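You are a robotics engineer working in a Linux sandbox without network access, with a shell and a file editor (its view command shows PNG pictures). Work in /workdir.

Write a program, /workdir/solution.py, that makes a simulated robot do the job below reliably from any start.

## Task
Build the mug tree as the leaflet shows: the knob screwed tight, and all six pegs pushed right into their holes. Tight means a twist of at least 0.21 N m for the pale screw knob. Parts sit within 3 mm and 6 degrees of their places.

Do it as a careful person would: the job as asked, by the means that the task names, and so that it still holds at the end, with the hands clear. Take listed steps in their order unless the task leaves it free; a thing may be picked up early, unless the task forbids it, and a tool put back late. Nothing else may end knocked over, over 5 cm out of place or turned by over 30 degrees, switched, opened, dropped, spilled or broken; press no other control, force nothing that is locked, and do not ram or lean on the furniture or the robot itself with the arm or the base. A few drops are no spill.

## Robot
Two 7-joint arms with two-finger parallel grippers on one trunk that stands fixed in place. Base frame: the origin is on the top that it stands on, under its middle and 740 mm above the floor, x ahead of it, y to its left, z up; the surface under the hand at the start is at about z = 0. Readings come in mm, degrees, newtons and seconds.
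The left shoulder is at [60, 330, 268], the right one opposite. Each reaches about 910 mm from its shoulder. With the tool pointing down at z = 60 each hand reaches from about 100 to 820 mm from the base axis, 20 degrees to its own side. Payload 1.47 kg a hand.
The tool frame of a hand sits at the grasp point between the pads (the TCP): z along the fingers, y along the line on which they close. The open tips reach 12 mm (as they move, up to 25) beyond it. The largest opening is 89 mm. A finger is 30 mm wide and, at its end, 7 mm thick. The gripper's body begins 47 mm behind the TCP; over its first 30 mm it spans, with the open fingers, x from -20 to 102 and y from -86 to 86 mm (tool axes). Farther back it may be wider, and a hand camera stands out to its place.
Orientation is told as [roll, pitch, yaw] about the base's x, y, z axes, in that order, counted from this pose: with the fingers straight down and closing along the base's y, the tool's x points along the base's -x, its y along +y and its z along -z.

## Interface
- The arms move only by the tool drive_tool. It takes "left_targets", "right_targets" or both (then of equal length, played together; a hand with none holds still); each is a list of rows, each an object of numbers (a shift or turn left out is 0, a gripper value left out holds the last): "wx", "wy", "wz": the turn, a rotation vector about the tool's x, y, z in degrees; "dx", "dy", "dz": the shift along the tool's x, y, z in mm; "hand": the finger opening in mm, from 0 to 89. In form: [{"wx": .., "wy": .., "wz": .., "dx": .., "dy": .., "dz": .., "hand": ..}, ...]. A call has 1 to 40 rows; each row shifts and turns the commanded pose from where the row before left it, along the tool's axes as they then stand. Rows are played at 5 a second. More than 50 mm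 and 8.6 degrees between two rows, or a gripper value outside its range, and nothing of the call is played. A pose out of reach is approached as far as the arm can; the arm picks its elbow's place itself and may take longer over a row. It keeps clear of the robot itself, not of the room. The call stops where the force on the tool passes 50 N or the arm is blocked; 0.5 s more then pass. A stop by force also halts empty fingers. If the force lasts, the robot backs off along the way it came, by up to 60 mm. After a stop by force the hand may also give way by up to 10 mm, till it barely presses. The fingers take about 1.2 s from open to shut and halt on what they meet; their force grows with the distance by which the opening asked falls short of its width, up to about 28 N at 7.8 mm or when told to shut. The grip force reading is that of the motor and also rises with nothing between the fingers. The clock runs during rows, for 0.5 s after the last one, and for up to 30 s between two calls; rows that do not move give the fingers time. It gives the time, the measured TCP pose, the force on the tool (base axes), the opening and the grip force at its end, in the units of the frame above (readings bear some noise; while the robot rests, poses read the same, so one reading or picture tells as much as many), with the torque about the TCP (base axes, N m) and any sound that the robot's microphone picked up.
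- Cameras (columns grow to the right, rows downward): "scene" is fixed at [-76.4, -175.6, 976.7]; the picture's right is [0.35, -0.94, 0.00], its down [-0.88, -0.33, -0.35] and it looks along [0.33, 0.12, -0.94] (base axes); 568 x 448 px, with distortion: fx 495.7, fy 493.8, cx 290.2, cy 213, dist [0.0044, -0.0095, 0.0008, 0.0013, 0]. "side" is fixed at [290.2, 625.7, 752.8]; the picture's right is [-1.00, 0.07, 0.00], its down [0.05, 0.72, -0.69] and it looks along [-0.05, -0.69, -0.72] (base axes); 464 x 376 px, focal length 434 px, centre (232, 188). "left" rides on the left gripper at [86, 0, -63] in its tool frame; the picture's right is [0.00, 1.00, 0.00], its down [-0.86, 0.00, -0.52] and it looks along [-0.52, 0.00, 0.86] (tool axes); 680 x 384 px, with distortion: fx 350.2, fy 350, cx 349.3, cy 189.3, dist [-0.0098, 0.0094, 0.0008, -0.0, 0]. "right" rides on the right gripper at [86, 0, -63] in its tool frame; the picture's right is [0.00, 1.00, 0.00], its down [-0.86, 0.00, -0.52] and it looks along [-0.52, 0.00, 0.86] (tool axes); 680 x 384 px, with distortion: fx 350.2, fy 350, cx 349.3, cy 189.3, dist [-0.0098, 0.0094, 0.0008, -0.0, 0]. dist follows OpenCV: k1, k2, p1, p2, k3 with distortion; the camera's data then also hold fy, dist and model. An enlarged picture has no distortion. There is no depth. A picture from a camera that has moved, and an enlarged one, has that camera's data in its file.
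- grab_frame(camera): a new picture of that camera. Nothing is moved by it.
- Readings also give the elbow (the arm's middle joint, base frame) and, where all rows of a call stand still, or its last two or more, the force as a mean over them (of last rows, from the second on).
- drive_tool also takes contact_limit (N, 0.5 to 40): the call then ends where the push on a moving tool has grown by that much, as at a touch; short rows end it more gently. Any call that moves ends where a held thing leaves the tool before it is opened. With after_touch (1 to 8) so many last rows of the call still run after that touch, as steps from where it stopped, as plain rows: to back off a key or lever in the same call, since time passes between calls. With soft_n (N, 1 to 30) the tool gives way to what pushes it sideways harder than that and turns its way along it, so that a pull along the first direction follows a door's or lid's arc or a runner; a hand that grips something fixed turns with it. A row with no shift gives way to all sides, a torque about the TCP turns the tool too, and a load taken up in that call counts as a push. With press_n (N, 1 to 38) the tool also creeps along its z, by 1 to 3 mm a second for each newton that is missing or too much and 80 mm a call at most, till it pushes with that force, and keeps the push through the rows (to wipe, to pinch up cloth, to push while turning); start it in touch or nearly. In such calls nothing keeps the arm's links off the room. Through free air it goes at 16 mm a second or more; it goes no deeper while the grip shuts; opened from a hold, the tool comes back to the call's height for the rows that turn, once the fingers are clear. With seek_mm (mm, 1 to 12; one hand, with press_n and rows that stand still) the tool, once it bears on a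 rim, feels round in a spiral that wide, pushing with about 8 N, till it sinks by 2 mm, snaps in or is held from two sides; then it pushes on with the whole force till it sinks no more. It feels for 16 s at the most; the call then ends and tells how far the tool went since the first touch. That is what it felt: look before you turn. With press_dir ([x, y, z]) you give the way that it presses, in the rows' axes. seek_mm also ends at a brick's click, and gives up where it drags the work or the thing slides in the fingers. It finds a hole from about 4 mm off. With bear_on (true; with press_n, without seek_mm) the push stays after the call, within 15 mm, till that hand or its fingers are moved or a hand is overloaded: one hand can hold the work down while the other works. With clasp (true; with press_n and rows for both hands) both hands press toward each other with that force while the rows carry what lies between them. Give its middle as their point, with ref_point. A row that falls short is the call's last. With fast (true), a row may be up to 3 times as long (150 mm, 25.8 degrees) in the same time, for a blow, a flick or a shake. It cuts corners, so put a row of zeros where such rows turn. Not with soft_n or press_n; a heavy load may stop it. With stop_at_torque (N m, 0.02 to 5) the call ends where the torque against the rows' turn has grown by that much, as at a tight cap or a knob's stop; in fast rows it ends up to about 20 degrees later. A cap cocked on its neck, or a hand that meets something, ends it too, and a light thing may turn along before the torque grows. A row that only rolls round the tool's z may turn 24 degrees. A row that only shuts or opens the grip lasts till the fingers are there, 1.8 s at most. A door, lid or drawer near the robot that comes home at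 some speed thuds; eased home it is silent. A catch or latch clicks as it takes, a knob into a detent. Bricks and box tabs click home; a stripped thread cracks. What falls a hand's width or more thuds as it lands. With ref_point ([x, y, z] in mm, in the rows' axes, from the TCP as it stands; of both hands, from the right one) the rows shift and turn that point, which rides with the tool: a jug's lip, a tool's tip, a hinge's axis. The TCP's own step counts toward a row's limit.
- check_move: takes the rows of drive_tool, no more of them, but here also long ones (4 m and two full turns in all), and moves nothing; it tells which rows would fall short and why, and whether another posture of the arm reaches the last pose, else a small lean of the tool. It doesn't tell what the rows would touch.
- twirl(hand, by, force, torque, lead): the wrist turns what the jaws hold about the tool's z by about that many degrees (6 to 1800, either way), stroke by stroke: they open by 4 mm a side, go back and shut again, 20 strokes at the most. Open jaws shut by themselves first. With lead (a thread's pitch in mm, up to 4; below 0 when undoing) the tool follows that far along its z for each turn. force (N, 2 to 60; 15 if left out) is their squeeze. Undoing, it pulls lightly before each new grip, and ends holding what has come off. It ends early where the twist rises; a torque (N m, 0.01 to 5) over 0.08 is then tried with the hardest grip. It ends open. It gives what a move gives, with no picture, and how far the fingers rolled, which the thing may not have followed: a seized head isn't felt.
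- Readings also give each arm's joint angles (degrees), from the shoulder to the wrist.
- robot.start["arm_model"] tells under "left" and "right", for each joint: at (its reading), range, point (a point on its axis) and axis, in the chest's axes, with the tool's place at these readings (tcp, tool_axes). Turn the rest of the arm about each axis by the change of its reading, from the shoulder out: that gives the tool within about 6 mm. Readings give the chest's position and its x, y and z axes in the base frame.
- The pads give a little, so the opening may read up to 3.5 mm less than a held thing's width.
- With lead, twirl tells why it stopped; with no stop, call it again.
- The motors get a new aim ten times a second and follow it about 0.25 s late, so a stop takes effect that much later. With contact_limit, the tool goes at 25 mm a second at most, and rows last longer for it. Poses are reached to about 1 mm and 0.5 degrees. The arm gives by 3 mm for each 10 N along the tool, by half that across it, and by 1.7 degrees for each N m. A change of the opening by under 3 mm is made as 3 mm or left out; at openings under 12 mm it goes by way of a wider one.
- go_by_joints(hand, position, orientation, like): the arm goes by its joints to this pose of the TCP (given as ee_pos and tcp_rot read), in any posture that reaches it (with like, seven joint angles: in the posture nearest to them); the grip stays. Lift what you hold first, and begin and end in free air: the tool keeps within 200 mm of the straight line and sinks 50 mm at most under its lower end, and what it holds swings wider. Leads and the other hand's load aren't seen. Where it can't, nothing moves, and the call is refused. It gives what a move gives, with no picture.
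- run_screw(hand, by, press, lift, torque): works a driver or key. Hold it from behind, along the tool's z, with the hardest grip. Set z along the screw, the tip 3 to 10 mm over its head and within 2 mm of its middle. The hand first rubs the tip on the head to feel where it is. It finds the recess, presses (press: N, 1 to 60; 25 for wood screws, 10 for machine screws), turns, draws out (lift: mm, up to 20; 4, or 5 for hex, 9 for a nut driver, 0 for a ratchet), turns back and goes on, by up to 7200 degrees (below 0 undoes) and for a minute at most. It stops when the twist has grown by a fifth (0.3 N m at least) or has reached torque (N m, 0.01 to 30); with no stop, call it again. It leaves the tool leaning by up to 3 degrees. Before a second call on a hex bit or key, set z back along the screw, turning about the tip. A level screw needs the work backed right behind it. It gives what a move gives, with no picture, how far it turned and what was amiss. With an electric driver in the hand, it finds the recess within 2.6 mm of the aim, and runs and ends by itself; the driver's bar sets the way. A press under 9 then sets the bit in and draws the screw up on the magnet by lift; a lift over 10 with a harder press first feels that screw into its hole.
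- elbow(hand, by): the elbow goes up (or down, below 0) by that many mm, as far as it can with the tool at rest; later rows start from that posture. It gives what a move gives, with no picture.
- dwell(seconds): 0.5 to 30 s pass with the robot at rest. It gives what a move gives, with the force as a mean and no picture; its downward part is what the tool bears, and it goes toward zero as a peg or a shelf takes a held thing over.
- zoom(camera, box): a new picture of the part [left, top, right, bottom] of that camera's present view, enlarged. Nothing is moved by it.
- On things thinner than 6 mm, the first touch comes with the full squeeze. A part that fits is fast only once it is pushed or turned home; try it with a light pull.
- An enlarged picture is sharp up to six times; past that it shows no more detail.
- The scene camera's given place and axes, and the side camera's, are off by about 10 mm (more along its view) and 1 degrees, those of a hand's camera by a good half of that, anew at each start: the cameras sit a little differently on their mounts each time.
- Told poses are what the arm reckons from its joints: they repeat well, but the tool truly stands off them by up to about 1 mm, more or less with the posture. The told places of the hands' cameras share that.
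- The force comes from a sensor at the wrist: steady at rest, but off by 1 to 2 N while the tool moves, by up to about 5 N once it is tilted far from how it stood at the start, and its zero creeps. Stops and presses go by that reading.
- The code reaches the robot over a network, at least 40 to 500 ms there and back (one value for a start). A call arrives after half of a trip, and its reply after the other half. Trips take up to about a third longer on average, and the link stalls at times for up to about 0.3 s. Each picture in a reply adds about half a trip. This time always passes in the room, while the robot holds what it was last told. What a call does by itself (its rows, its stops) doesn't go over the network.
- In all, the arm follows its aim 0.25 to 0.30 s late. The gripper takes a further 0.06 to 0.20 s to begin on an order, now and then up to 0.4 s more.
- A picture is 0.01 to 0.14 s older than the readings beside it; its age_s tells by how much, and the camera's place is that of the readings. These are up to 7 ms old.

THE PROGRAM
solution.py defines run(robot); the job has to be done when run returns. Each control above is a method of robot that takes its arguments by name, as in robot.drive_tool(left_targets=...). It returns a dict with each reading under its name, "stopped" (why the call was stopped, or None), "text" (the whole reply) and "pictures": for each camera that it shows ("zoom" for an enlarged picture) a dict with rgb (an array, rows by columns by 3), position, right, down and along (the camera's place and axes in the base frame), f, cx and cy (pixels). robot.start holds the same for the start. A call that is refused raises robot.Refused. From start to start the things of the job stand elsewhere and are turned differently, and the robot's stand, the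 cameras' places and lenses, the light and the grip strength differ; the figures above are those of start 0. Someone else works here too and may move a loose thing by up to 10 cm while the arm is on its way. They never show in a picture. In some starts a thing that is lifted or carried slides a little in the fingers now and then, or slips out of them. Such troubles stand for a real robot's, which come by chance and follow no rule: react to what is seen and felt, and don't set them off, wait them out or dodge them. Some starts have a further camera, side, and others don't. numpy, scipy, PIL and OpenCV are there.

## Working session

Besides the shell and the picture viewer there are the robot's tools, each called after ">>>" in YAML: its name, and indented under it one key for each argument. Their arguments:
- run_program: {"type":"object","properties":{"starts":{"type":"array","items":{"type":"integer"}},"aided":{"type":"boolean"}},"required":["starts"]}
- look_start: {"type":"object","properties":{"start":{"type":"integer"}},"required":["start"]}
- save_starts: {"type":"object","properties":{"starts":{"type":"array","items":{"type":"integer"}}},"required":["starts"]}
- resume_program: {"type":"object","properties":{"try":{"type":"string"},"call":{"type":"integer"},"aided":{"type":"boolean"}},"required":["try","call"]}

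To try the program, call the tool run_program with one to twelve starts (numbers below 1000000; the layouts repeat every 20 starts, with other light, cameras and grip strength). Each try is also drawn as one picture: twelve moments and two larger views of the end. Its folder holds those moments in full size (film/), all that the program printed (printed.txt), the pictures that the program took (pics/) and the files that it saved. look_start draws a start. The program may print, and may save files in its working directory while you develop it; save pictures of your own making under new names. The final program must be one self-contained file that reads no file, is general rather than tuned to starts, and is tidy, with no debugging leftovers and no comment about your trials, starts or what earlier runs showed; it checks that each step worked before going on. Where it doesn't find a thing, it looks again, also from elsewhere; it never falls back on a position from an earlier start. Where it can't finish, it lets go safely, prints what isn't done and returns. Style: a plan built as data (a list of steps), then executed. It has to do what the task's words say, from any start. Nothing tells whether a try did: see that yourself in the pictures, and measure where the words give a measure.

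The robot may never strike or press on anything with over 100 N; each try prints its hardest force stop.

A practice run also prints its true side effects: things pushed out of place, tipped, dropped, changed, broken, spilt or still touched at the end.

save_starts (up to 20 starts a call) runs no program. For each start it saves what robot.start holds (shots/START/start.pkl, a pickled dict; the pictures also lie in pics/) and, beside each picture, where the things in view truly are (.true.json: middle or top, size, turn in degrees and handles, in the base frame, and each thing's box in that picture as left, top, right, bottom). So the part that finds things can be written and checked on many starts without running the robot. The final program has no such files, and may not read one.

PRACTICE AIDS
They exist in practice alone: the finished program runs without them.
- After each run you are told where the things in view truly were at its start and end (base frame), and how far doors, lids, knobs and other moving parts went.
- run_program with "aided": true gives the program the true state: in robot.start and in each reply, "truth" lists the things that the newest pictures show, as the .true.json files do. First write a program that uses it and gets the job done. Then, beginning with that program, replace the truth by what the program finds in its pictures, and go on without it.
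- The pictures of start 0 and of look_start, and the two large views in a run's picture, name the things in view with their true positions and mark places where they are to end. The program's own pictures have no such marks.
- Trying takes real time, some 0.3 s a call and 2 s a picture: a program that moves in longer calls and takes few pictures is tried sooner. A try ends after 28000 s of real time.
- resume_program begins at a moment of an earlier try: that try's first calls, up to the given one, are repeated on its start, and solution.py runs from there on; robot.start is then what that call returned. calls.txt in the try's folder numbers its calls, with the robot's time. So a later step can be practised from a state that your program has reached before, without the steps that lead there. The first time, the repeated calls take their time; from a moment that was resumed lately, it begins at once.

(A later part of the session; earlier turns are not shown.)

```bash
cd /workdir && cat src/30_room.py src/40_bench.py
```

```text
# ---------------------------------------------------------------- routes

TRUNK = [(0, 0, 54, 0, 115), (45, 0, 42, 70, 115), (-75, 0, 45, 70, 115), (-25, 0, 40, 100, 250),
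         (-65, 0, 42, 250, 400), (-110, 0, 45, 400, 560), (-150, 0, 45, 560, 720)]
CRUISE_HEIGHTS = (0.0, 210.0, 330.0, 410.0)
NEEDED_GAP, AMPLE_GAP = 4.0, 28.0


@dataclass
class Obstacles:
    """Upright cylinders (x, y, radius, bottom, top), balls, the leaflet's frame and the wall."""
    cylinders: list = field(default_factory=list)
    balls: list = field(default_factory=list)
    leaflet: np.ndarray = None
    wall: tuple = None

    def gap(self, balls):
        """How far each of these balls is from the nearest obstacle."""
        x, y, z, radius = np.moveaxis(balls.astype(np.float32), -1, 0)
        gap = z + np.float32(NEEDED_GAP - 1)
        gap = np.where(gap - radius > NEEDED_GAP + 6, 3 * gap - 2 * (radius + NEEDED_GAP + 6), gap)
        for cx, cy, r, bottom, top in np.float32(self.cylinders):
            out, over = np.hypot(x - cx, y - cy) - r, np.maximum(z - top, bottom - z)
            gap = np.minimum(gap, np.hypot(np.maximum(out, 0), np.maximum(over, 0))
                             + np.minimum(np.maximum(out, over), 0))
        for cx, cy, cz, r in np.float32(self.balls):
            gap = np.minimum(gap, np.sqrt((x - cx) ** 2 + (y - cy) ** 2 + (z - cz) ** 2) - r)
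        if self.leaflet is not None:
            depth, side, _ = np.moveaxis(apply(inverse(self.leaflet), balls[..., :3]), -1, 0)
            face = unit([-LEAFLET_HEIGHT, LEAFLET_RUN]) @ [depth.ravel(), z.ravel()]
            stand = np.max([face.reshape(z.shape), z - LEAFLET_HEIGHT, np.abs(side) - LEAFLET_WIDTH / 2], 0)
            gap = np.minimum(gap, np.minimum(stand - 4, LEAFLET_DEPTH + 10 - depth))
        if self.wall is not None:
            gap = np.minimum(gap, self.wall[1] - 15 - balls[..., :3] @ self.wall[0])
        return gap - radius


def arc(start, goal, centre, long_way, count):
    """Poses that swing about the shoulder from start to goal, the tool turning one way round or the other."""
    s = np.arange(1, count + 1) / count
    a, b = start[:3, 3] - centre, goal[:3, 3] - centre
    radius = norm(a[:2]) + s * (norm(b[:2]) - norm(a[:2]))
    path = np.tile(np.eye(4), (count, 1, 1))
    path[:, :3, 3] = centre + radius[:, None] * heading(bearing(a) + s * wrap(bearing(b) - bearing(a)))
    path[:, 2, 3] = start[2, 3] + s * (goal[2, 3] - start[2, 3])
    quaternion = Rotation.from_matrix(goal[:3, :3] @ start[:3, :3].T).as_quat()
    twist = wrap(2 * np.degrees(np.arctan2(quaternion[2], quaternion[3])))
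    rest = rotation_vector(rotation(-UP * twist) @ goal[:3, :3] @ start[:3, :3].T)
    twist -= 360 * np.sign(twist) * long_way
    path[:, :3, :3] = rotation(s[:, None] * UP * twist) @ rotation(s[:, None] * rest) @ start[:3, :3]
    return path


@dataclass
class Choices:
    """Manoeuvres (poses joined by straight moves) of which any one will do, and the things they may come close to."""
    manoeuvres: list
    close_to: list = ()
    costs: list = None


@dataclass
class Route:
    """A way to the first pose of a manoeuvre, the room along it, and the posture in which the manoeuvre ends."""
    choice: int
    path: np.ndarray
    gaps: np.ndarray
    work: np.ndarray
    joints: np.ndarray
    cost: float


class Planner:
    """Tries manoeuvres in thought, for reach and for room."""

    def __init__(self, arm, bench, opening=None, load=None, start=None):
        self.arm, self.linkage, self.bench = arm, arm.linkage, bench
        self.start, self.joints = start or (arm.aim, arm.joints)
        self.bare = hand_balls(arm.opening if opening is None else opening)
        self.loaded = np.r_[self.bare, load.balls()] if load else self.bare

    def gaps(self, balls, paths, postures, obstacles):
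        """The room that is left to the arm and to these balls of its hand, at each pose of each path."""
        hand = np.einsum("nkij,sj->nksi", paths[..., :3, :3], balls[:, :3]) + paths[..., None, :3, 3]
        hand = np.concatenate([hand, np.broadcast_to(balls[:, 3:], hand.shape[:-1] + (1,))], -1)
        links = self.linkage.balls(postures.reshape(-1, 7)).reshape(paths.shape[:2] + (9, 4))
        gap = obstacles.gap(np.concatenate([hand, links[:, :, :6]], 2)).min(-1)
        base = Obstacles([(*self.linkage.shoulder[:2], 58.0, 0.0, 200.0)]).gap(hand).min(-1)
        apart = norm(hand[:, :, :6, None, :3] - links[:, :, None, 6:, :3])
        own = (apart - hand[:, :, :6, None, 3] - links[:, :, None, 6:, 3]).min((-1, -2))
        return np.minimum(np.minimum(gap, base), own + 8)

    def slack(self, postures):
        return np.minimum(postures - self.linkage.low, self.linkage.high - postures).min(-1)

    def routes(self, choices, alone=False, away=()):
        """Routes that work, the best first; if need be, as if the arm were `alone` and some things `away`."""
        mover = None if alone else self.arm
        obstacles, near = (self.bench.obstacles(mover, [*away, *more]) for more in ((), choices.close_to))
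        ways, works, picks = [], [], []
        for choice, poses in enumerate(choices.manoeuvres):
            work = np.concatenate([poses[0][None]] + [line(a, b, 6) for a, b in zip(poses, poses[1:])])
            floor = -1.0
            for height in CRUISE_HEIGHTS:
                over = [shifted(T, UP * max(0.0, height - T[2, 3])) for T in (self.start, poses[0])]
                if over[0][2, 3] + over[1][2, 3] < floor + 30:
                    continue
                floor = over[0][2, 3] + over[1][2, 3]
                for long_way in (False, True):
                    swing_round = arc(over[0], over[1], self.linkage.shoulder, long_way, 22)
                    if lengths(over[0], swing_round)[1].sum() < 325:
                        ways.append(np.concatenate([line(self.start, over[0], 6), swing_round,
                                                    line(over[1], poses[0], 7)]))
                        works.append(work)
                        picks.append(choice)
        if not ways:
            return []
        ways, works = np.array(ways), np.array(works)
        count = ways.shape[1]
        postures, short = self.linkage.follow(self.joints, np.concatenate([ways, works], 1))
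        slack = self.slack(postures)
        jerk = np.abs(np.diff(postures, axis=1)).max((1, 2))
        least_slack = min(2.0, self.slack(self.joints) - 0.5)
        good = np.flatnonzero((short.max(1) < 2.5) & (slack[:, :count].min(1) > least_slack)
                              & (slack[:, count:].min(1) > 4) & (jerk < 32))
        if not len(good):
            return []
        on_way = self.gaps(self.loaded, ways[good], postures[good, :count], obstacles)
        at_work = self.gaps(self.bare, works[good], postures[good, count:], near).min(1)
        here = self.gaps(self.loaded, self.start[None, None], self.joints[None, None], obstacles)[0, 0]
        found = []
        for k, gaps, work_gap in zip(good, on_way, at_work):
            shifts, turns = lengths(self.start, ways[k])
            run = np.cumsum(shifts + 2 * turns)
            wanted = np.minimum(min(here - 2, NEEDED_GAP) + run / 8, NEEDED_GAP + (run[-1] - run) / 8).clip(None, 20)
            if work_gap < NEEDED_GAP or (gaps < np.minimum(wanted, (wanted + NEEDED_GAP) / 2)).any():
                continue
            cost = np.maximum(shifts / ROW_SHIFT, turns / ROW_TURN).sum() / 5
            cost += 0.4 * max(0, AMPLE_GAP - work_gap) + 2 * max(0, (wanted - gaps).max())
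            cost += 0.15 * max(0, 30 - slack[k, count:].min()) + 0.1 * max(0, jerk[k] - 15)
            cost += 0.05 * max(0, 35 - postures[k, count:, 3].min()) + 0.03 * max(0, abs(postures[k, -1, 2]) - 45)
            cost += 0 if choices.costs is None else choices.costs[picks[k]]
            found.append(Route(picks[k], ways[k], gaps, works[k], postures[k, -1], float(cost)))
        return sorted(found, key=lambda route: route.cost)


# ---------------------------------------------------------------- what stands where

KIT = {HUB: 2, SPACER: 1, COLLAR: 1, KNOB: 1, PEG: 6}
UNSEEN_TABLE = (280.0, 0.0, 520.0, 0.0, 285.0)
SWEEP = [(112, 345, 408), (72, 310, 450)]  # the room that a hand needs to turn the knob: radius, bottom, top


class Camera:
    """A hand's camera, with its true place on the hand and the tones in which it shows the table."""

    def __init__(self, arm):
        self.arm, self.rig = arm, arm.rig
        self.mount, self.table = pose(CAMERA_PLACE, CAMERA_AXES), None

    def look(self, point=None, size=None):
        """A new view; with a point, an enlarged one that shows `size` mm round it from top to bottom."""
        arm = self.arm
        frame = arm.pose @ self.mount
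        if point is None:
            picture = self.rig.call("grab_frame", camera=arm.side)["pictures"][arm.side]
        else:
            lens = self.rig.robot.start["pictures"][arm.side]
            whole, local = np.array(lens["rgb"].shape[1::-1]), apply(inverse(frame), point)
            half = whole / 2 * np.clip(size * lens["f"] / local[2] / whole[1], 1 / 6, 0.99)
            middle = np.clip(local[:2] / local[2] * lens["f"] + [lens["cx"], lens["cy"]], half, whole - half)
            box = np.r_[middle - half, middle + half].round().astype(int).tolist()
            picture = self.rig.call("zoom", camera=arm.side, box=box)["pictures"]["zoom"]
        return View(picture, frame, self.table, arm.pose, arm.opening, self.rig.other(arm).balls())

    def calibrate(self, views):
        """Works out the camera's place and the table's tones from its first views, and puts those views right."""
        mount, agreement = camera_mount(views)
        if agreement < 0.4:
            raise Trouble(f"the {self.arm.side} camera does not show its fingers clearly")
        self.mount = mount
        for view in views:
            view.frame = view.tool @ mount
        self.table = table_tones(views)
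        for view in views:
            view.table = self.table


class Bench:
    """What is known about the things on the table."""

    def __init__(self, rig):
        self.rig = rig
        self.leaflet = self.wall = self.foot = self.rod = None
        self.stack, self.pegs, self.loose, self.bystanders = [], [], [], []
        self.sockets, self.mirages = [], []
        self.overviews = self.start_views()
        self.place_scenery(self.overviews)

    @property
    def tree(self):
        return [self.foot, self.rod, *self.stack, *self.pegs] if self.foot else []

    @property
    def hubs(self):
        return [part for part in self.stack if part.shape is HUB]

    def move_tree(self, motion):
        for part in self.tree:
            part.frame = motion @ part.frame

    def obstacles(self, arm=None, without=()):
        """All that is in the way of this arm; without an arm, the robot's arms are left out."""
        found = Obstacles(TRUNK + [(x, y, 35, 0, BLOCK_TOP) for x, y, _ in self.sockets], [], self.leaflet, self.wall)
        if self.foot is None:
            found.cylinders.append(UNSEEN_TABLE)
        for thing in [*self.tree, *self.loose, *self.bystanders]:
            if thing not in without:
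                found.cylinders += thing.cylinders() if thing.upright else []
                found.balls += [] if thing.upright else list(thing.balls())
        if arm:
            other = self.rig.other(arm)
            found.balls += list(other.balls())
            if other.duty == "screwing":
                found.cylinders += [(*self.foot.place[:2], *tier) for tier in SWEEP]
        return found

    def start_views(self):
        """The pictures of the start that show enough of the table to tell its tones."""
        views = []
        for name, picture in self.rig.robot.start["pictures"].items():
            own = [(arm.pose, arm.opening) for arm in self.rig.arms if arm.side == name] or [(None, None)]
            arms = np.concatenate([arm.balls() for arm in self.rig.arms if arm.side != name])
            view = View(picture, told_frame(picture), None, *own[0], arms)
            view.table = table_tones([view])
            if view.table is not None:
                views.append(view)
        return views

    def place_scenery(self, views):
        """Finds the leaflet and the wall, and leaves the leaflet's pictures of the parts out of these views."""
        leaflet = find_leaflet(views)
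        self.leaflet = self.leaflet if leaflet is None else leaflet
        for view in views if self.leaflet is not None else ():
            view.paint(view.clear, apply(self.leaflet, LEAFLET_FACE), 0.0)
        self.wall = find_wall(views) or self.wall

    def wanted(self):
        """How many of each shape should be loose on the table."""
        used = [*self.stack, *self.pegs, *[arm.load for arm in self.rig.arms if arm.load]]
        return {shape: count - sum(part.shape is shape for part in used) for shape, count in KIT.items()}

    def missing(self):
        return [shape for shape, count in self.wanted().items() if sum(t.shape is shape for t in self.loose) < count]

    def places(self, step):
        """Where a loose thing might rest."""
        places = grid(*WORK_AREA, step)
        solid = Obstacles(TRUNK + [(*arm.linkage.shoulder[:2], 55, 0, 99) for arm in self.rig.arms], wall=self.wall)
        solid.cylinders += [(*place[:2], 12, 0, 99) for place in self.mirages]
        solid.cylinders += [tier for thing in [self.foot, *self.bystanders] for tier in thing.cylinders()]
        return places[solid.gap(np.c_[places + UP * 10, np.zeros(len(places))]) > 4]

    def take_stock(self, views, may_lie):
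        """Finds everything anew in views from above. What none of them shows is taken to be where it was."""
        self.place_scenery(self.overviews + views)
        self.overviews = []
        self.place_foot(views)
        self.bystanders = find_mallet(views, self.places(8)) or self.bystanders
        for view, part in itertools.product(views, self.stack + self.pegs):
            view.paint(view.clear, apply(part.frame, part.shape.rings().reshape(-1, 3)), 0.0)
        unseen = [thing for thing in self.loose if not any(view.shows(thing.middle) for view in views)]
        wanted = {shape: count - sum(t.shape is shape for t in unseen) for shape, count in self.wanted().items()}
        self.loose = unseen + find_parts(views, {s: n for s, n in wanted.items() if n > 0}, self.places(4), may_lie)
        for thing in self.loose:
            if thing.shape is HUB and thing.upright:
                thing.frame = hole_yaw(views, thing)[0].frame
        standing_pegs = [thing.place for thing in self.loose if socket(thing)]
        self.sockets = standing_pegs + [old for old in self.sockets if all(norm(old - new) > 8 for new in standing_pegs)]

    def place_foot(self, views):
        foot = find_foot(views)
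        if foot and self.foot:
            self.move_tree(pose(foot.place - self.foot.place))
        elif foot:
            self.foot, self.rod = foot, Thing(ROD, foot.frame)
        elif self.foot is None:
            raise Lost("the foot is not to be seen")

    def confirm(self, view, thing, reach):
        """Measures a loose thing in a close view. Returns the motion from where it was thought to be."""
        others = [other for other in [*self.loose, *self.tree] if other is not thing]
        found, agreement = settle([view], thing, reach, others)
        if agreement < 0.4 or presence(view, found) < 0.25:
            raise Lost(f"the {thing.shape.name} is not where it was")
        motion, thing.frame = found.frame @ inverse(thing.frame), found.frame
        return motion

    def measure_tree(self, views, parts, reach, hiding=()):
        """Moves the tree to where these views show these parts of it."""
        others = [part for part in self.tree if part not in parts]
        found = fit(views, parts, (reach, reach, 1, 0, 0, 0), None, [*others, *hiding], reach, holes=False)
        if found.agreement < 0.4 or found.count < 20:
            raise Lost("the tree is not where it was")
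        self.move_tree(pose(found.motion[:3, 3] * [1, 1, 0]))

    def measure_hub(self, view, hub, shift, turn, hiding=()):
        """A hub on the rod as a view from its side shows it; it may be off by about this shift and this turn."""
        others = [*[part for part in self.tree if part not in (hub, self.rod)], *hiding]
        found = fit([view], [hub], (shift, shift, 2, 0, 0, 0), None, others, shift, holes=False)
        if found.agreement < 0.4:
            raise Lost("a hub is not where it should be")
        return measure_holes(view, hub.moved(found.motion), turn, others)

    def free_spots(self, near, count=5):
        """Places of bare table in both arms' reach that have room round them, the nearest first."""
        places = grid((170, -220), (470, 260), 20)
        room = self.obstacles().gap(np.c_[places + UP * 30, np.zeros(len(places))])
        costs = norm(places - near) / 3 + np.abs(places[:, 1]) / 3 + 3 * np.maximum(110 - room, 0)
        spots = []
        for k in np.argsort(costs):
            if room[k] > 48 and len(spots) < count and all(norm(places[k] - spot) > 70 for spot in spots):
                spots.append(places[k])
        return spots
```

```bash
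cd /workdir && cat src/50_hands.py src/70_plan.py
```

```text
# ---------------------------------------------------------------- going, looking, taking

HOVER, USUAL_COST = 95.0, 7.0
STATIONS = [(400, 230, 165, 20.0), (310, 130, 90, 55.0), (310, 350, 90, WIDE_OPEN)]  # x, y, yaw, opening; left arm
STATION_HEIGHT = 410.0


@dataclass
class Grip:
    """How a part is taken: where on its axis, how far the fingertips go past that point, and at what lean."""
    height: float
    depth: float
    width: float
    opening: float
    lean: float

    def at(self, thing, yaw, lean=None):
        """The tool's pose. Close to the table, it grips nearer to the fingers' low corner and less deep."""
        lean = self.lean if lean is None else lean
        point = apply(thing.frame, UP * self.height)
        room = (point[2] if thing.upright else thing.shape.radius) - 2.5
        sin, cos = abs(np.sin(np.radians(lean))), np.cos(np.radians(lean))
        aside = np.clip(15 - (room - 6 * cos) / (sin + 1e-6), 0, 8) if lean else 0.0
        depth = min(self.depth, (room - (15 - aside) * sin) / cos)
        return pose_with([aside * np.sign(lean), 0, fingertip_reach(self.width) - depth], point, attitude(yaw, lean))

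    def poses(self, thing, leans):
        yaws = np.arange(0, 360, 15) if thing.upright else bearing(thing.axis) + np.array([0, 180])
        return [self.at(thing, yaw, lean) for lean in leans for yaw in yaws]


GRIPS = {HUB: Grip(28, 11, 57.6, 82, 35), SPACER: Grip(28, 11, 35.5, 60, 35), COLLAR: Grip(10, 7, 35.6, 60, 0),
         KNOB: Grip(25, 13, 30.8, 55, 0), PEG: Grip(49, 7, 14.0, 30, 0)}


def picking(grasp):
    return [backed(grasp, HOVER), grasp, shifted(grasp, UP * 90)]


def withdrawn(T):
    """Where a hand goes once it has let go: straight up if it points down, else mostly outward."""
    outward = -T[:3, 2] * [1, 1, 0]
    return shifted(T, UP * 90 if norm(outward) < 0.3 else unit(outward) * 105 + UP * 25)


class Hands:
    """What the two arms can do with loose things."""

    def __init__(self, robot):
        self.rig = Rig(robot)
        self.bench = Bench(self.rig)
        self.cameras = {arm: Camera(arm) for arm in self.rig.arms}

    @property
    def free_arms(self):
        return [arm for arm in self.rig.arms if arm.duty in (None, "parked") and not arm.load]

    def carrier(self, shape):
        return next((arm for arm in self.rig.arms if arm.load and arm.load.shape is shape), None)

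    def travel(self, arm, choices, opening=None):
        """Takes the arm to the first pose of the best manoeuvre. Returns that one's index, or None if none works."""
        for route in Planner(arm, self.bench, opening, arm.load).routes(choices)[:8]:
            if arm.can_follow(np.concatenate([route.path, route.work])):
                arm.duty = None
                steps = np.clip(np.minimum(route.gaps, np.roll(route.gaps, -1)), 20, ROW_SHIFT)
                stopped = arm.follow(resample(arm.aim, route.path, steps), opening)
                if stopped:
                    raise Lost(f"the {arm.side} arm was stopped on its way")
                if not arm.is_at(route.path[-1], 8):
                    raise Trouble(f"the {arm.side} arm fell short")
                return route.choice
        return None

    def go(self, arm, choices, opening=None):
        """As travel, but with the other arm out of the way, and by way of its own parking place if need be."""
        self.park(self.rig.other(arm))
        choice = self.travel(arm, choices, opening)
        if choice is None and arm.duty is None:
            self.park(arm)
            choice = self.travel(arm, choices, opening)
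        if choice is None:
            raise NoWay(f"the {arm.side} arm finds no way")
        return choice

    def park(self, arm):
        """Takes an arm that has no duty up and out to its own side."""
        if arm.duty is None:
            side = np.sign(arm.linkage.shoulder[1])
            poses = [[pose([x, side * y, STATION_HEIGHT], attitude(side * yaw))] * 2
                     for x, y in ((320, 430), (300, 360), (220, 520)) for yaw in range(-270, -89, 45)]
            if self.travel(arm, Choices(poses, costs=np.repeat([0, 3, 3], 5))) is not None:
                arm.duty = "parked"
                arm.straighten()

    def views_from_above(self, arm, shift):
        """Views of the arm's half of the table, each at another opening of the fingers."""
        side, views = np.sign(arm.linkage.shoulder[1]), []
        changes = np.array(list(itertools.product((0, -50), (0, 50), (0, -20, 20))))
        for x, y, yaw, opening in STATIONS:
            poses = [[pose([x + dx + shift[0], side * (y + dy + shift[1]), STATION_HEIGHT],
                           attitude(side * (yaw + turn + shift[2]), -15))] * 2 for dx, dy, turn in changes]
            self.park(self.rig.other(arm))
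            if self.travel(arm, Choices(poses, costs=np.abs(changes) @ [0.1, 0.1, 0.2]), opening) is not None:
                views.append(self.cameras[arm].look())
        if self.cameras[arm].table is None:
            self.cameras[arm].calibrate(views)
        return views

    def survey(self, may_lie=tuple(KIT)):
        """Looks the table over with each free hand, from further places for as long as a part is missing."""
        views = []
        for shift in ((0, 0, 0), (70, 60, -40), (-70, -20, 40)):
            for arm in self.free_arms:
                views += self.views_from_above(arm, shift)
            if views:
                self.bench.take_stock(views, may_lie)
            if not self.bench.missing():
                return
            may_lie = tuple(KIT)

    def grasp_options(self, things, arms, leans, onward):
        """Yields arm, thing and grasp wherever one of the choices `onward(arm, load)` can follow, the best first."""
        alone = {arm: self.rig.other(arm).duty in (None, "parked") for arm in arms}
        queue = []
        for thing, arm in itertools.product(things, arms):
            grasps = GRIPS[thing.shape].poses(thing, leans)
            choices = Choices([picking(grasp) for grasp in grasps], [thing])
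            routes = Planner(arm, self.bench, GRIPS[thing.shape].opening).routes(choices, alone[arm])
            queue += [(route.cost + USUAL_COST, arm, thing, grasps[choice], route)
                      for choice, route in {route.choice: route for route in routes[::-1]}.items()]
        while queue:
            queue.sort(key=lambda option: -option[0])
            _, arm, thing, grasp, route = queue.pop()
            if route is None:
                yield arm, thing, grasp
                continue
            load = thing.moved(inverse(grasp))
            planner = Planner(arm, self.bench, GRIPS[thing.shape].width, load, (route.work[-1], route.joints))
            for best in planner.routes(onward(arm, load), alone[arm], [thing])[:1]:
                queue.append((route.cost + best.cost, arm, thing, grasp, None))

    def take_any(self, *what):
        """Takes a thing by the first of the grasp options that the robot can do. Returns the arm, or None."""
        for arm, thing, grasp in itertools.islice(self.grasp_options(*what), 12):
            with contextlib.suppress(NoWay):
                self.take(arm, thing, grasp)
                return arm
        return None

    def take(self, arm, thing, grasp):
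        """Looks at the thing from near, takes it and lifts it."""
        grip, camera = GRIPS[thing.shape], self.cameras[arm]
        self.go(arm, Choices([picking(grasp)], [thing]), grip.opening)
        grasp = self.bench.confirm(camera.look(), thing, 9) @ grasp
        arm.steer(backed(grasp, 62))
        blocked = arm.steer(backed(grasp, 10), contact_limit=5) or arm.steer(grasp, 5, contact_limit=5)
        try:
            if blocked and not arm.is_at(grasp):
                raise Lost(f"something is in the way to the {thing.shape.name}")
            self.bench.confirm(camera.look(), thing, 4)
            if abs(arm.set_fingers(0) - grip.width) > 4:
                raise Lost(f"the fingers did not close on the {thing.shape.name}")
        except Lost:
            arm.release(grip.opening)
            arm.move(backed(arm.aim, HOVER))
            raise
        load = thing.moved(inverse(arm.pose))
        arm.load = load.moved(pose([0, -load.middle[1], 0]))
        self.bench.loose.remove(thing)
        arm.move(shifted(arm.aim, UP * 30), 10)
        arm.move(shifted(arm.aim, UP * 60))

    def fetch(self, shape, arms, onward):
        """Returns the arm that holds a part of this shape, ready for the choices `onward(arm, load)`."""
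        for _ in range(3):
            if self.carrier(shape):
                return self.carrier(shape)
            things = sorted((thing for thing in self.bench.loose if thing.shape is shape),
                            key=lambda thing: norm(thing.place - self.bench.foot.place))
            if not things:
                raise Lost(f"no {shape.name} is to be seen")
            standing_up = [thing for thing in things if thing.upright]
            if not (self.take_any(standing_up, arms, [GRIPS[shape].lean], onward)
                    or shape is PEG and self.take_any(things, arms, [0, 20, -20], onward)):
                self.stand_within_reach(things)
        raise Trouble(f"the {shape.name} cannot be taken as it must be")

    def stand_within_reach(self, things):
        """Sets one of these things upright on a free spot in front of the robot."""
        leans = [0, 25, -25] if things[0].upright else [25, 15, -60, -70]
        spots = self.bench.free_spots(things[0].middle)
        arm = self.take_any(things[:1], self.free_arms, leans, lambda _, load: self.settings(load, spots))
        if arm is None:
            raise NoWay(f"the {things[0].shape.name} is out of reach")
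        self.set_down(arm, spots)

    @staticmethod
    def settings(load, spots):
        """Ways to stand a load on any of these spots."""
        ends = [upright(spot, yaw) @ inverse(load.frame) for spot in spots for yaw in range(0, 360, 30)]
        return Choices([[shifted(end, UP * 50), end, backed(end, 70)] for end in ends],
                       costs=np.repeat(0.7 * np.arange(len(spots)), 12))

    def set_down(self, arm, spots):
        choices = self.settings(arm.load, spots)
        base = choices.manoeuvres[self.go(arm, choices)][1] @ arm.load.frame
        self.measure_load(arm, [self.cameras[arm].look()])
        end = base @ inverse(arm.load.frame)
        arm.steer(shifted(end, UP * 15))
        arm.steer(shifted(end, -UP * 4), 4, contact_limit=3)
        thing = Thing(arm.load.shape, upright(arm.carried.place * [1, 1, 0], arm.carried.yaw))
        arm.release(GRIPS[thing.shape].opening)
        arm.move(backed(arm.aim, 70))
        self.bench.loose.append(thing)

    def measure_load(self, arm, views):
        """Sees how the load sits in the fingers, since it may have slid."""
        views = [view.in_tool_frame() for view in views]
        pivot = pose(apply(arm.load.frame, UP * GRIPS[arm.load.shape].height))
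        shifted_a_bit = fit(views, [arm.load], (1.5, 0.3, 1.5, 0.2, 0.2, 0.2), pivot, reach=3, holes=False)
        slid = fit(views, [arm.load], (5, 0.3, 5, 0.4, 6, 0.4), pivot, reach=12, holes=False)
        arm.load = arm.load.moved((slid if slid.agreement > shifted_a_bit.agreement + 0.06 else shifted_a_bit).motion)


# ---------------------------------------------------------------- the plan

TRIES = 6
PLAN = [
    ("find the parts", Builder.survey, [(KNOB,)]),
    ("lower hub onto the rod", Builder.stack, [HUB, SEATS["lower hub"]]),
    ("long spacer onto the rod", Builder.stack, [SPACER, SEATS["spacer"]]),
    ("upper hub onto the rod, its holes between the lower ones", Builder.stack, [HUB, SEATS["upper hub"]]),
    ("short collar onto the rod", Builder.stack, [COLLAR, SEATS["collar"]]),
    ("knob onto its thread", Builder.start_knob, []),
    ("knob tight", Builder.tighten_knob, []),
    *[(f"lower peg {number}", Builder.fit_peg, [0]) for number in (1, 2, 3)],
    *[(f"upper peg {number}", Builder.fit_peg, [1]) for number in (1, 2, 3)],
    ("hands clear", Builder.withdraw, []),
]


def carry_out(builder, name, action, arguments):
    """Does one step, trying again after trouble. Returns whether it is done."""
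    trouble = None
    for _ in range(TRIES):
        try:
            if trouble:
                builder.recover(trouble)
            action(builder, *arguments)
            return True
        except Trouble as new_trouble:
            trouble = new_trouble
            print(f"{name}: {trouble}")
    return False


def run(robot):
    builder = Builder(robot)
    for number, step in enumerate(PLAN):
        if not carry_out(builder, *step):
            carry_out(builder, *PLAN[-1])
            print("Not done:", "; ".join(name for name, _, _ in PLAN[number:-1]) or step[0])
            return
    print("The mug tree is built.")
```

```bash
cd /workdir && cat src/60_tree.py
```

```text
# ---------------------------------------------------------------- building

SEATS = {"lower hub": 98.0, "spacer": 148.0, "upper hub": 200.0, "collar": 250.0, "knob": 270.0}
THREAD_START, PITCH = 279.5, 1.25
TIGHT, AMPLY_TIGHT = 0.235, 0.31  # N m
PEG_DEPTH = 23.3
HOLD_FORCE, FOOT_FORCE, PEG_FORCE = 12.0, 20.0, 26.0
TURN_STROKE = 60.0
NUDGES = 1.5 * np.array([(0, 0), (1, 0), (-1, 0), (0, 1), (0, -1)])


def peg_frame(hub_frame, angle, depth, roll=0.0):
    """A peg whose end is this deep in a hub's hole; with no roll, its x points down and out."""
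    mouth, axis = hole(0.0)
    return hub_frame @ upright(0, angle) @ pose(mouth - depth * axis, rotation([0, 90 - HOLE_RISE, 0])) @ upright(0, roll)


def facing_camera(load):
    """The same load in a frame that has its x on the camera's side."""
    return Thing(load.shape, load.frame @ upright(0, bearing(CAMERA_PLACE @ load.frame[:3, :3])))


class Builder(Hands):
    """The steps of the leaflet. Each may be called again after trouble, and then goes on from where things are."""

    def __init__(self, robot):
        super().__init__(robot)
        self.half_in = None
        self.filled = {}
        self.swapped = False

    def hand_for(self, place):
        """The arm nearer to a place, or the other one if the two have had to change roles."""
        return sorted(self.rig.arms, key=lambda arm: norm(arm.linkage.shoulder - place))[self.swapped]

    def bearing_to(self, arm):
        return bearing(arm.linkage.shoulder - self.bench.foot.place)

    # ---- parts on the rod

    def threadings(self, load, seat, yaws, costs=None):
        """Ways to look at the rod from two sides, to slide a load down it and to withdraw."""
        manoeuvres = []
        for yaw in yaws:
            above, seated = (upright(self.bench.foot.place + UP * z, yaw) @ inverse(load.frame)
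                             for z in (ROD.height + 25, seat))
            manoeuvres.append([above @ pose([0, 40, 0]), above @ pose([0, -40, 0]), above, seated, withdrawn(seated)])
        return Choices(manoeuvres, self.bench.tree, costs)

    def thread(self, arm, seat, choices):
        """Brings the arm's load over the rod and lowers it to its seat. Returns the part as it should then sit."""
        bench, camera = self.bench, self.cameras[arm]
        _, aside, above, *_ = choices.manoeuvres[self.go(arm, choices)]
        yaw = arm.load.moved(above).yaw
        views = [camera.look()]
        arm.move(aside)
        views.append(camera.look())
        self.measure_load(arm, views)
        if arm.load.shape is HUB:
            arm.load = measure_holes(views[1].in_tool_frame(), arm.load, 24)
        bench.measure_tree(views, [bench.rod, *bench.stack[-1:]], 9)
        tip, sideways = bench.foot.place + UP * ROD.height, arm.aim[:3, 1]
        for height in (22, 11):
            arm.steer(upright(tip + UP * height, yaw) @ inverse(arm.load.frame))
        for nudge in NUDGES @ [np.cross(sideways, UP), sideways]:
            arm.steer(upright(tip + UP * 4 + nudge, yaw) @ inverse(arm.load.frame))
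            if self.sink(arm, max(seat, ROD.height - 6), 3) < 3:
                break
            arm.move(shifted(arm.aim, UP * 8))
        else:
            arm.move(shifted(arm.aim, UP * 20))
            raise Trouble(f"the {arm.load.shape.name} misses the rod")
        part = Thing(arm.load.shape, upright(bench.foot.place + UP * seat, arm.carried.yaw))
        for tilt in (0, 0, 2, -4, 6, -8):
            if arm.load is None or arm.carried.place[2] < seat + 6:
                return part
            if tilt:
                arm.move(turned(rotation(sideways * tilt), arm.carried.place + UP * 8) @ arm.aim)
            with contextlib.suppress(Lost):  # what slips out now lands on its seat
                self.sink(arm, seat, 10)
        arm.move(shifted(arm.aim, UP * (ROD.height + 25 - arm.carried.place[2])), 10)
        raise Trouble(f"the {part.shape.name} binds on the rod")

    @staticmethod
    def sink(arm, height, step):
        """Lowers the load a little past this height, or till it meets something. Returns how far short it is."""
        arm.move(shifted(arm.aim, UP * (height - 4 - arm.carried.place[2])), step, contact_limit=8)
        return arm.carried.place[2] - height

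    def stack(self, shape, seat):
        """Slides a part down the rod; a second hub with its holes between those of the first."""
        bench = self.bench
        second_hub = shape is HUB and bench.hubs
        yaws = bench.hubs[0].yaw + np.array([60, 180, 300]) if second_hub else np.arange(0, 360, 20)
        arm = self.fetch(shape, self.free_arms, lambda _, load: self.threadings(load, seat, yaws))
        part = self.thread(arm, seat, self.threadings(arm.load, seat, yaws))
        doubt = 20 if arm.load else 60
        arm.release(GRIPS[shape].opening)
        arm.move(withdrawn(arm.aim), 25)
        view = self.cameras[arm].look(part.middle, 130)
        found = fit([view], [part], (2, 2, 2, 0, 0, 0), None, bench.tree, 3, holes=False)
        if found.agreement < 0.4 or presence(view, part) < 0.25:
            raise Lost(f"the {shape.name} is not on its seat")
        bench.stack.append(part)
        if shape is HUB:
            part.frame = upright(part.place, bench.measure_hub(view, part, 2, doubt).yaw)
        if second_hub:
            self.stagger_hubs(arm)

    def stagger_hubs(self, arm):
        """Turns the upper hub till its holes lie midway between those of the lower one."""
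        bench, grip = self.bench, GRIPS[HUB]
        for _ in range(3):
            for hub in bench.hubs:
                seen = bench.measure_hub(self.cameras[arm].look(hub.middle, 85), hub, 3, 12)
                hub.frame = upright(hub.place, seen.yaw)
            lower, upper = bench.hubs
            error = wrap(upper.yaw - lower.yaw - 60, 120)
            if abs(error) < 1.2:
                return
            grasp = grip.at(upper, bearing(arm.aim[:3, 2]))
            arm.steer(backed(grasp, 15))
            arm.steer(grasp, contact_limit=5)
            arm.set_fingers(0)
            turn = turned(rotation(-UP * error), upper.place)
            lifted = shifted(arm.aim, UP * 2.5)
            swing_round = [turned(rotation(-UP * part), upper.place) @ lifted for part in np.linspace(0, error, 9)]
            arm.follow(np.array([lifted, *swing_round, turn @ lifted, turn @ shifted(arm.aim, UP * 0.5)]))
            upper.frame = turn @ upper.frame
            arm.release(grip.opening)
            arm.move(withdrawn(arm.aim), 25)

    # ---- the knob

    def start_knob(self):
        """Sets the knob on the rod's end and gives it the first turn."""
        def choices(arm, load):
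            yaws = np.arange(0, 360, 20)
            cameras = yaws + bearing(CAMERA_PLACE @ load.frame[:3, :3])
            return self.threadings(load, THREAD_START, yaws, 0.08 * ((self.bearing_to(arm) - cameras) % 360))

        arm = self.fetch(KNOB, self.free_arms, choices)
        self.thread(arm, THREAD_START, choices(arm, arm.load))
        place, start = arm.carried.place, arm.aim
        angles = np.arange(0, arm.roll_room(1), ROW_TURN)
        arm.follow(np.array([shifted(turned(rotation(-UP * a), place) @ start, -UP * (2 + PITCH * a / 360))
                             for a in angles]), pushing=True)
        arm.move(shifted(arm.aim, UP * 5), 2, pushing=True)
        pull = -arm.rest()[2]
        arm.move(shifted(arm.aim, -UP * 3), 2, pushing=True)
        pull += arm.rest()[2]
        if pull < 2:
            arm.move(shifted(arm.aim, UP * 25), 10)
            raise Trouble("the knob has not caught its thread")
        height = THREAD_START - PITCH * angles[-1] / 360
        self.bench.stack.append(Thing(KNOB, upright(self.bench.foot.place + UP * height)))
        arm.release(GRIPS[KNOB].opening)
        arm.duty = "screwing"

    def arm_on(self, duty):
        return next((arm for arm in self.rig.arms if arm.duty == duty), None)

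    def over_knob(self, arm):
        """Sees where the knob is, and returns the grasp of it that keeps the hand's turn."""
        knob = self.bench.stack[-1]
        self.bench.measure_tree([self.cameras[arm].look(knob.middle, 120)], self.bench.stack[-3:], 8)
        return GRIPS[KNOB].at(knob, bearing(-arm.aim[:3, 0]))

    def reach_for_knob(self, arm, duty):
        """Brings the open fingers round the knob, with the camera on the side away from the other arm."""
        knob, yaws = self.bench.stack[-1], np.arange(0, 360, 15)
        grasps = [GRIPS[KNOB].at(knob, yaw) for yaw in yaws]
        manoeuvres = [[backed(grasp, 65), grasp, grasp @ upright(0, -TURN_STROKE), grasp] for grasp in grasps]
        costs = 0.25 * np.maximum(np.abs(wrap(yaws - self.bearing_to(self.rig.other(arm)))) - 50, 0)
        self.go(arm, Choices(manoeuvres, [self.bench.rod, *self.bench.stack[-2:]], costs), GRIPS[KNOB].opening)
        grasp = self.over_knob(arm)
        arm.steer(backed(grasp, 42))
        if arm.steer(grasp, contact_limit=5) and not arm.is_at(grasp):
            arm.move(backed(arm.aim, 65))
            raise Lost("something is in the way to the knob")
        arm.duty = duty

    def press_foot(self, arm):
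        """Holds the foot down with both fingertips on its disc."""
        foot = self.bench.foot
        presses = [pose_with([15 * np.sign(lean), 0, fingertip_reach(60)],
                             foot.place + heading(side) * 58 + UP * 19, attitude(side + 180 * (lean > 0), lean))
                   for lean in (35, 43, -56, -68) for side in range(0, 360, 15)]
        manoeuvres = [[backed(shifted(press, UP * 12), 70), shifted(press, UP * 12), press] for press in presses]
        _, above, press = manoeuvres[self.go(arm, Choices(manoeuvres, [foot]), 60)]
        arm.steer(above, contact_limit=5)
        touched = arm.steer(shifted(press, -UP * 6), 4, contact_limit=4)
        arm.duty = "pressing"
        if not touched or not arm.is_at(press, 7):
            self.stand_off(arm)
            raise Lost("the foot is not under the fingers")
        arm.bear_down(FOOT_FORCE)

    def stand_off(self, arm):
        """Ends the arm's duty at the tree and takes it off."""
        if arm.duty == "pressing":
            arm.move(shifted(arm.aim, UP * 18), 10)
        elif arm.duty in ("screwing", "holding"):
            arm.set_fingers(GRIPS[KNOB].opening)
        else:
            return
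        arm.duty = None
        arm.move(backed(arm.aim, 70))

    def tighten_knob(self):
        """Runs the knob down stroke by stroke while the other hand holds the foot, and twists it tight."""
        knob, arm = self.bench.stack[-1], self.arm_on("screwing")
        if arm is None:
            arm = self.hand_for(knob.place)
            self.reach_for_knob(arm, "screwing")
        arm.steer(self.over_knob(arm))
        self.press_foot(self.rig.other(arm))
        for _ in range(16):
            arm.roll(-arm.roll_room(-1), 44)
            room = arm.roll_room(1)
            met_seat = arm.roll(room, 0, lead=PITCH, stop_at_torque=0.12)
            knob.frame = shifted(knob.frame, -UP * PITCH * (room - arm.roll_room(1)) / 360)
            if met_seat and knob.place[2] < SEATS["knob"] + 2 and self.twist(arm) >= TIGHT:
                knob.frame = upright(self.bench.foot.place + UP * SEATS["knob"])
                self.stand_off(arm)
                self.stand_off(self.rig.other(arm))
                self.swapped = False
                return
        raise Trouble("the knob does not get tight")

    @staticmethod
    def twist(arm):
        """Takes a new grip and turns by little steps till the twist is ample or the pads slip. Returns the twist."""
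        arm.roll(-min(90, arm.roll_room(-1)), 44)
        arm.rest()
        zero, most = arm.twist, 0.0
        for _ in range(9):
            arm.roll(5, 0, 2.5)
            arm.rest()
            most = max(most, arm.twist - zero)
            if most > AMPLY_TIGHT:
                break
        return most

    # ---- pegs

    def insertions(self, load, hub_frames, angles, costs):
        """Ways to bring a peg into any of these holes."""
        load = facing_camera(load)
        rolls = np.array([0, -20, 20, -45, 45, -90, 90] if load.axis[2] < -0.8 else np.arange(-180, 180, 20))
        manoeuvres = [[peg_frame(frame, angle, depth, roll) @ inverse(load.frame) for depth in (-42, 12, -70)]
                      for frame, angle in zip(hub_frames, angles) for roll in rolls]
        return Choices(manoeuvres, self.bench.stack[:-1], np.add.outer(costs, np.abs(rolls) / 8).ravel())

    def present_hole(self, arm, hub, load):
        """Has the other hand turn the tree till a free hole of this hub is in the arm's reach, and hold it."""
        bench, holder = self.bench, self.rig.other(arm)
        fresh = holder.duty != "holding"
        if fresh:
            self.reach_for_knob(holder, "holding")
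        options = [(angle, turn) for angle in HOLE_BEARINGS if angle not in self.filled.get(hub, ())
                   for turn in (0, *range(20, 300, 20)) if abs(wrap(hub.yaw + angle - turn - self.bearing_to(arm))) < 80]
        angles, turns = np.array(options).T
        choices = self.insertions(load, [hub.frame @ upright(0, -turn) for turn in turns], angles, 2 * (turns > 0) + turns / 30)
        routes = Planner(arm, bench, GRIPS[PEG].width, load).routes(choices, away=bench.pegs)
        if not routes:
            raise NoWay("no hole can be reached")
        angle, turn = options[routes[0].choice * len(options) // len(choices.manoeuvres)]
        if turn or fresh:
            self.turn_tree(holder, turn)
        return angle

    def turn_tree(self, arm, angle):
        """Turns the tree on the table by its knob, the way that tightens it, and then holds it down."""
        bench, other = self.bench, self.rig.other(arm)
        if Obstacles([(*bench.foot.place[:2], 112, 110, 450)]).gap(other.balls()).min() < 5:
            self.park(other)
        arm.set_fingers(GRIPS[KNOB].opening)
        arm.steer(self.over_knob(arm))
        strokes = int(np.ceil(angle / TURN_STROKE))
        for _ in range(strokes):
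            arm.roll(-angle / strokes, 46)
            arm.roll(angle / strokes, 0, 8)
        bench.move_tree(turned(rotation(-UP * angle), bench.foot.place))
        if abs(arm.set_fingers(0) - GRIPS[KNOB].width) > 4:
            raise Lost("the knob is not in the fingers")
        arm.bear_down(HOLD_FORCE)

    def sight_hole(self, arm, hub, angle, shift, turn, hiding=()):
        """The hub's frame as this hand's camera sees it. The tree is taken to have moved with it."""
        view = self.cameras[arm].look(apply(hub.frame, heading(angle) * 15 + UP * 25), 80)
        seen = self.bench.measure_hub(view, hub, shift, turn, hiding)
        self.bench.move_tree(upright(seen.place * [1, 1, 0], seen.yaw) @ inverse(upright(hub.place * [1, 1, 0], hub.yaw)))
        return seen.frame

    def set_peg(self, hub):
        """Takes a peg and pushes it as far into a hole as the fingers' grip allows."""
        bench, arm = self.bench, self.carrier(PEG)
        if arm is None:
            pegs = [thing for thing in bench.loose if thing.shape is PEG]
            if not pegs:
                raise Lost("no peg is to be seen")
            arm = self.hand_for(np.mean([peg.place for peg in pegs], 0))
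            self.stand_off(arm)
            if arm.crooked:
                self.park(arm)
            model = Thing(PEG, np.eye(4))
            angle = self.present_hole(arm, hub, model.moved(inverse(GRIPS[PEG].at(model, 0))))
            self.fetch(PEG, [arm], lambda _, load: self.insertions(load, [hub.frame], [angle], [0]))
        else:
            angle = self.present_hole(arm, hub, arm.load)
        arm.load = facing_camera(arm.load)
        choices = self.insertions(arm.load, [hub.frame], [angle], [0])
        start = choices.manoeuvres[self.go(arm, choices)][0] @ arm.load.frame
        roll = bearing((inverse(peg_frame(hub.frame, angle, 0)) @ start)[:3, 0])
        for depth, shift, turn in ((-20, 8, 20), (-12, 2, 3)):
            self.measure_load(arm, [self.cameras[arm].look(apply(arm.carried.frame, UP * 22), 50)])
            seen = self.sight_hole(arm, hub, angle, shift, turn, [arm.carried])
            aimed = shifted(seen, UP * 0.8)
            arm.steer(peg_frame(aimed, angle, depth, roll) @ inverse(arm.load.frame), 10)
        arm.steer(peg_frame(aimed, angle, -7, roll) @ inverse(arm.load.frame))
        depth = self.push_in(arm, peg_frame(seen, angle, 0))
        self.half_in = Thing(PEG, peg_frame(hub.frame, angle, depth)), angle
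        bench.pegs.append(self.half_in[0])
        arm.release(GRIPS[PEG].opening)
        arm.move(backed(arm.aim, 75), 20)

    def push_in(self, arm, mouth):
        """Pushes the peg in the fingers into the hole that has this frame. Returns how deep it went."""
        axis = mouth[:3, 2]
        for _ in range(2):
            depth = (mouth[:3, 3] - arm.carried.place) @ axis
            arm.move(shifted(arm.aim, -axis * (PEG_DEPTH - depth)), 3, contact_limit=14)
            depth = (mouth[:3, 3] - arm.carried.place) @ axis
            if depth > 12:
                return depth
        arm.move(shifted(arm.aim, axis * (42 + depth)), 10)
        raise Trouble("the peg does not go into its hole")

    def push_home(self, hub):
        """Presses on the head of the peg that is half in with the shut fingertips."""
        (peg, angle), bench = self.half_in, self.bench
        arm = self.free_arms[0]
        tips = pose([0, 0, PEG.height + fingertip_reach(0)], np.diag([1.0, -1.0, -1.0]))
        rolls = np.array([0, -20, 20, -45, 45, -90, 90])
        manoeuvres = [[peg_frame(hub.frame, angle, depth, roll) @ tips for depth in (-8, PEG_DEPTH, -55)] for roll in rolls]
        start = manoeuvres[self.go(arm, Choices(manoeuvres, [peg], np.abs(rolls) / 8), 0)][0]
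        axis = -start[:3, 2]
        arm.steer(shifted(start, -axis * (8 + PEG_DEPTH + 3)), 3, contact_limit=4)
        touch = arm.aim
        arm.move(arm.strained(touch, -axis * PEG_FORCE), 1.5, pushing=True)
        arm.rest()
        arm.move(touch, 3, pushing=True)
        arm.move(shifted(arm.aim, axis * 78), 25)
        peg.frame = peg_frame(hub.frame, angle, PEG_DEPTH)

    def fit_peg(self, level):
        hub = self.bench.hubs[level]
        if self.half_in is None:
            self.set_peg(hub)
        self.push_home(hub)
        self.filled.setdefault(hub, []).append(self.half_in[1])
        self.half_in = None

    # ---- trouble and the end

    def recover(self, trouble):
        """Gets ready to try a step again."""
        for arm in self.rig.arms:
            self.stand_off(arm)
        self.swapped ^= isinstance(trouble, NoWay) and len(self.bench.stack) == 5
        if isinstance(trouble, Lost):
            self.survey()

    def withdraw(self):
        """Lets go of the tree, sets down what is still held, and takes both hands away."""
        for arm in self.rig.arms:
            self.stand_off(arm)
        for arm in self.rig.arms:
            if arm.load:
                self.set_down(arm, self.bench.free_spots(arm.carried.middle))
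            self.park(arm)
```

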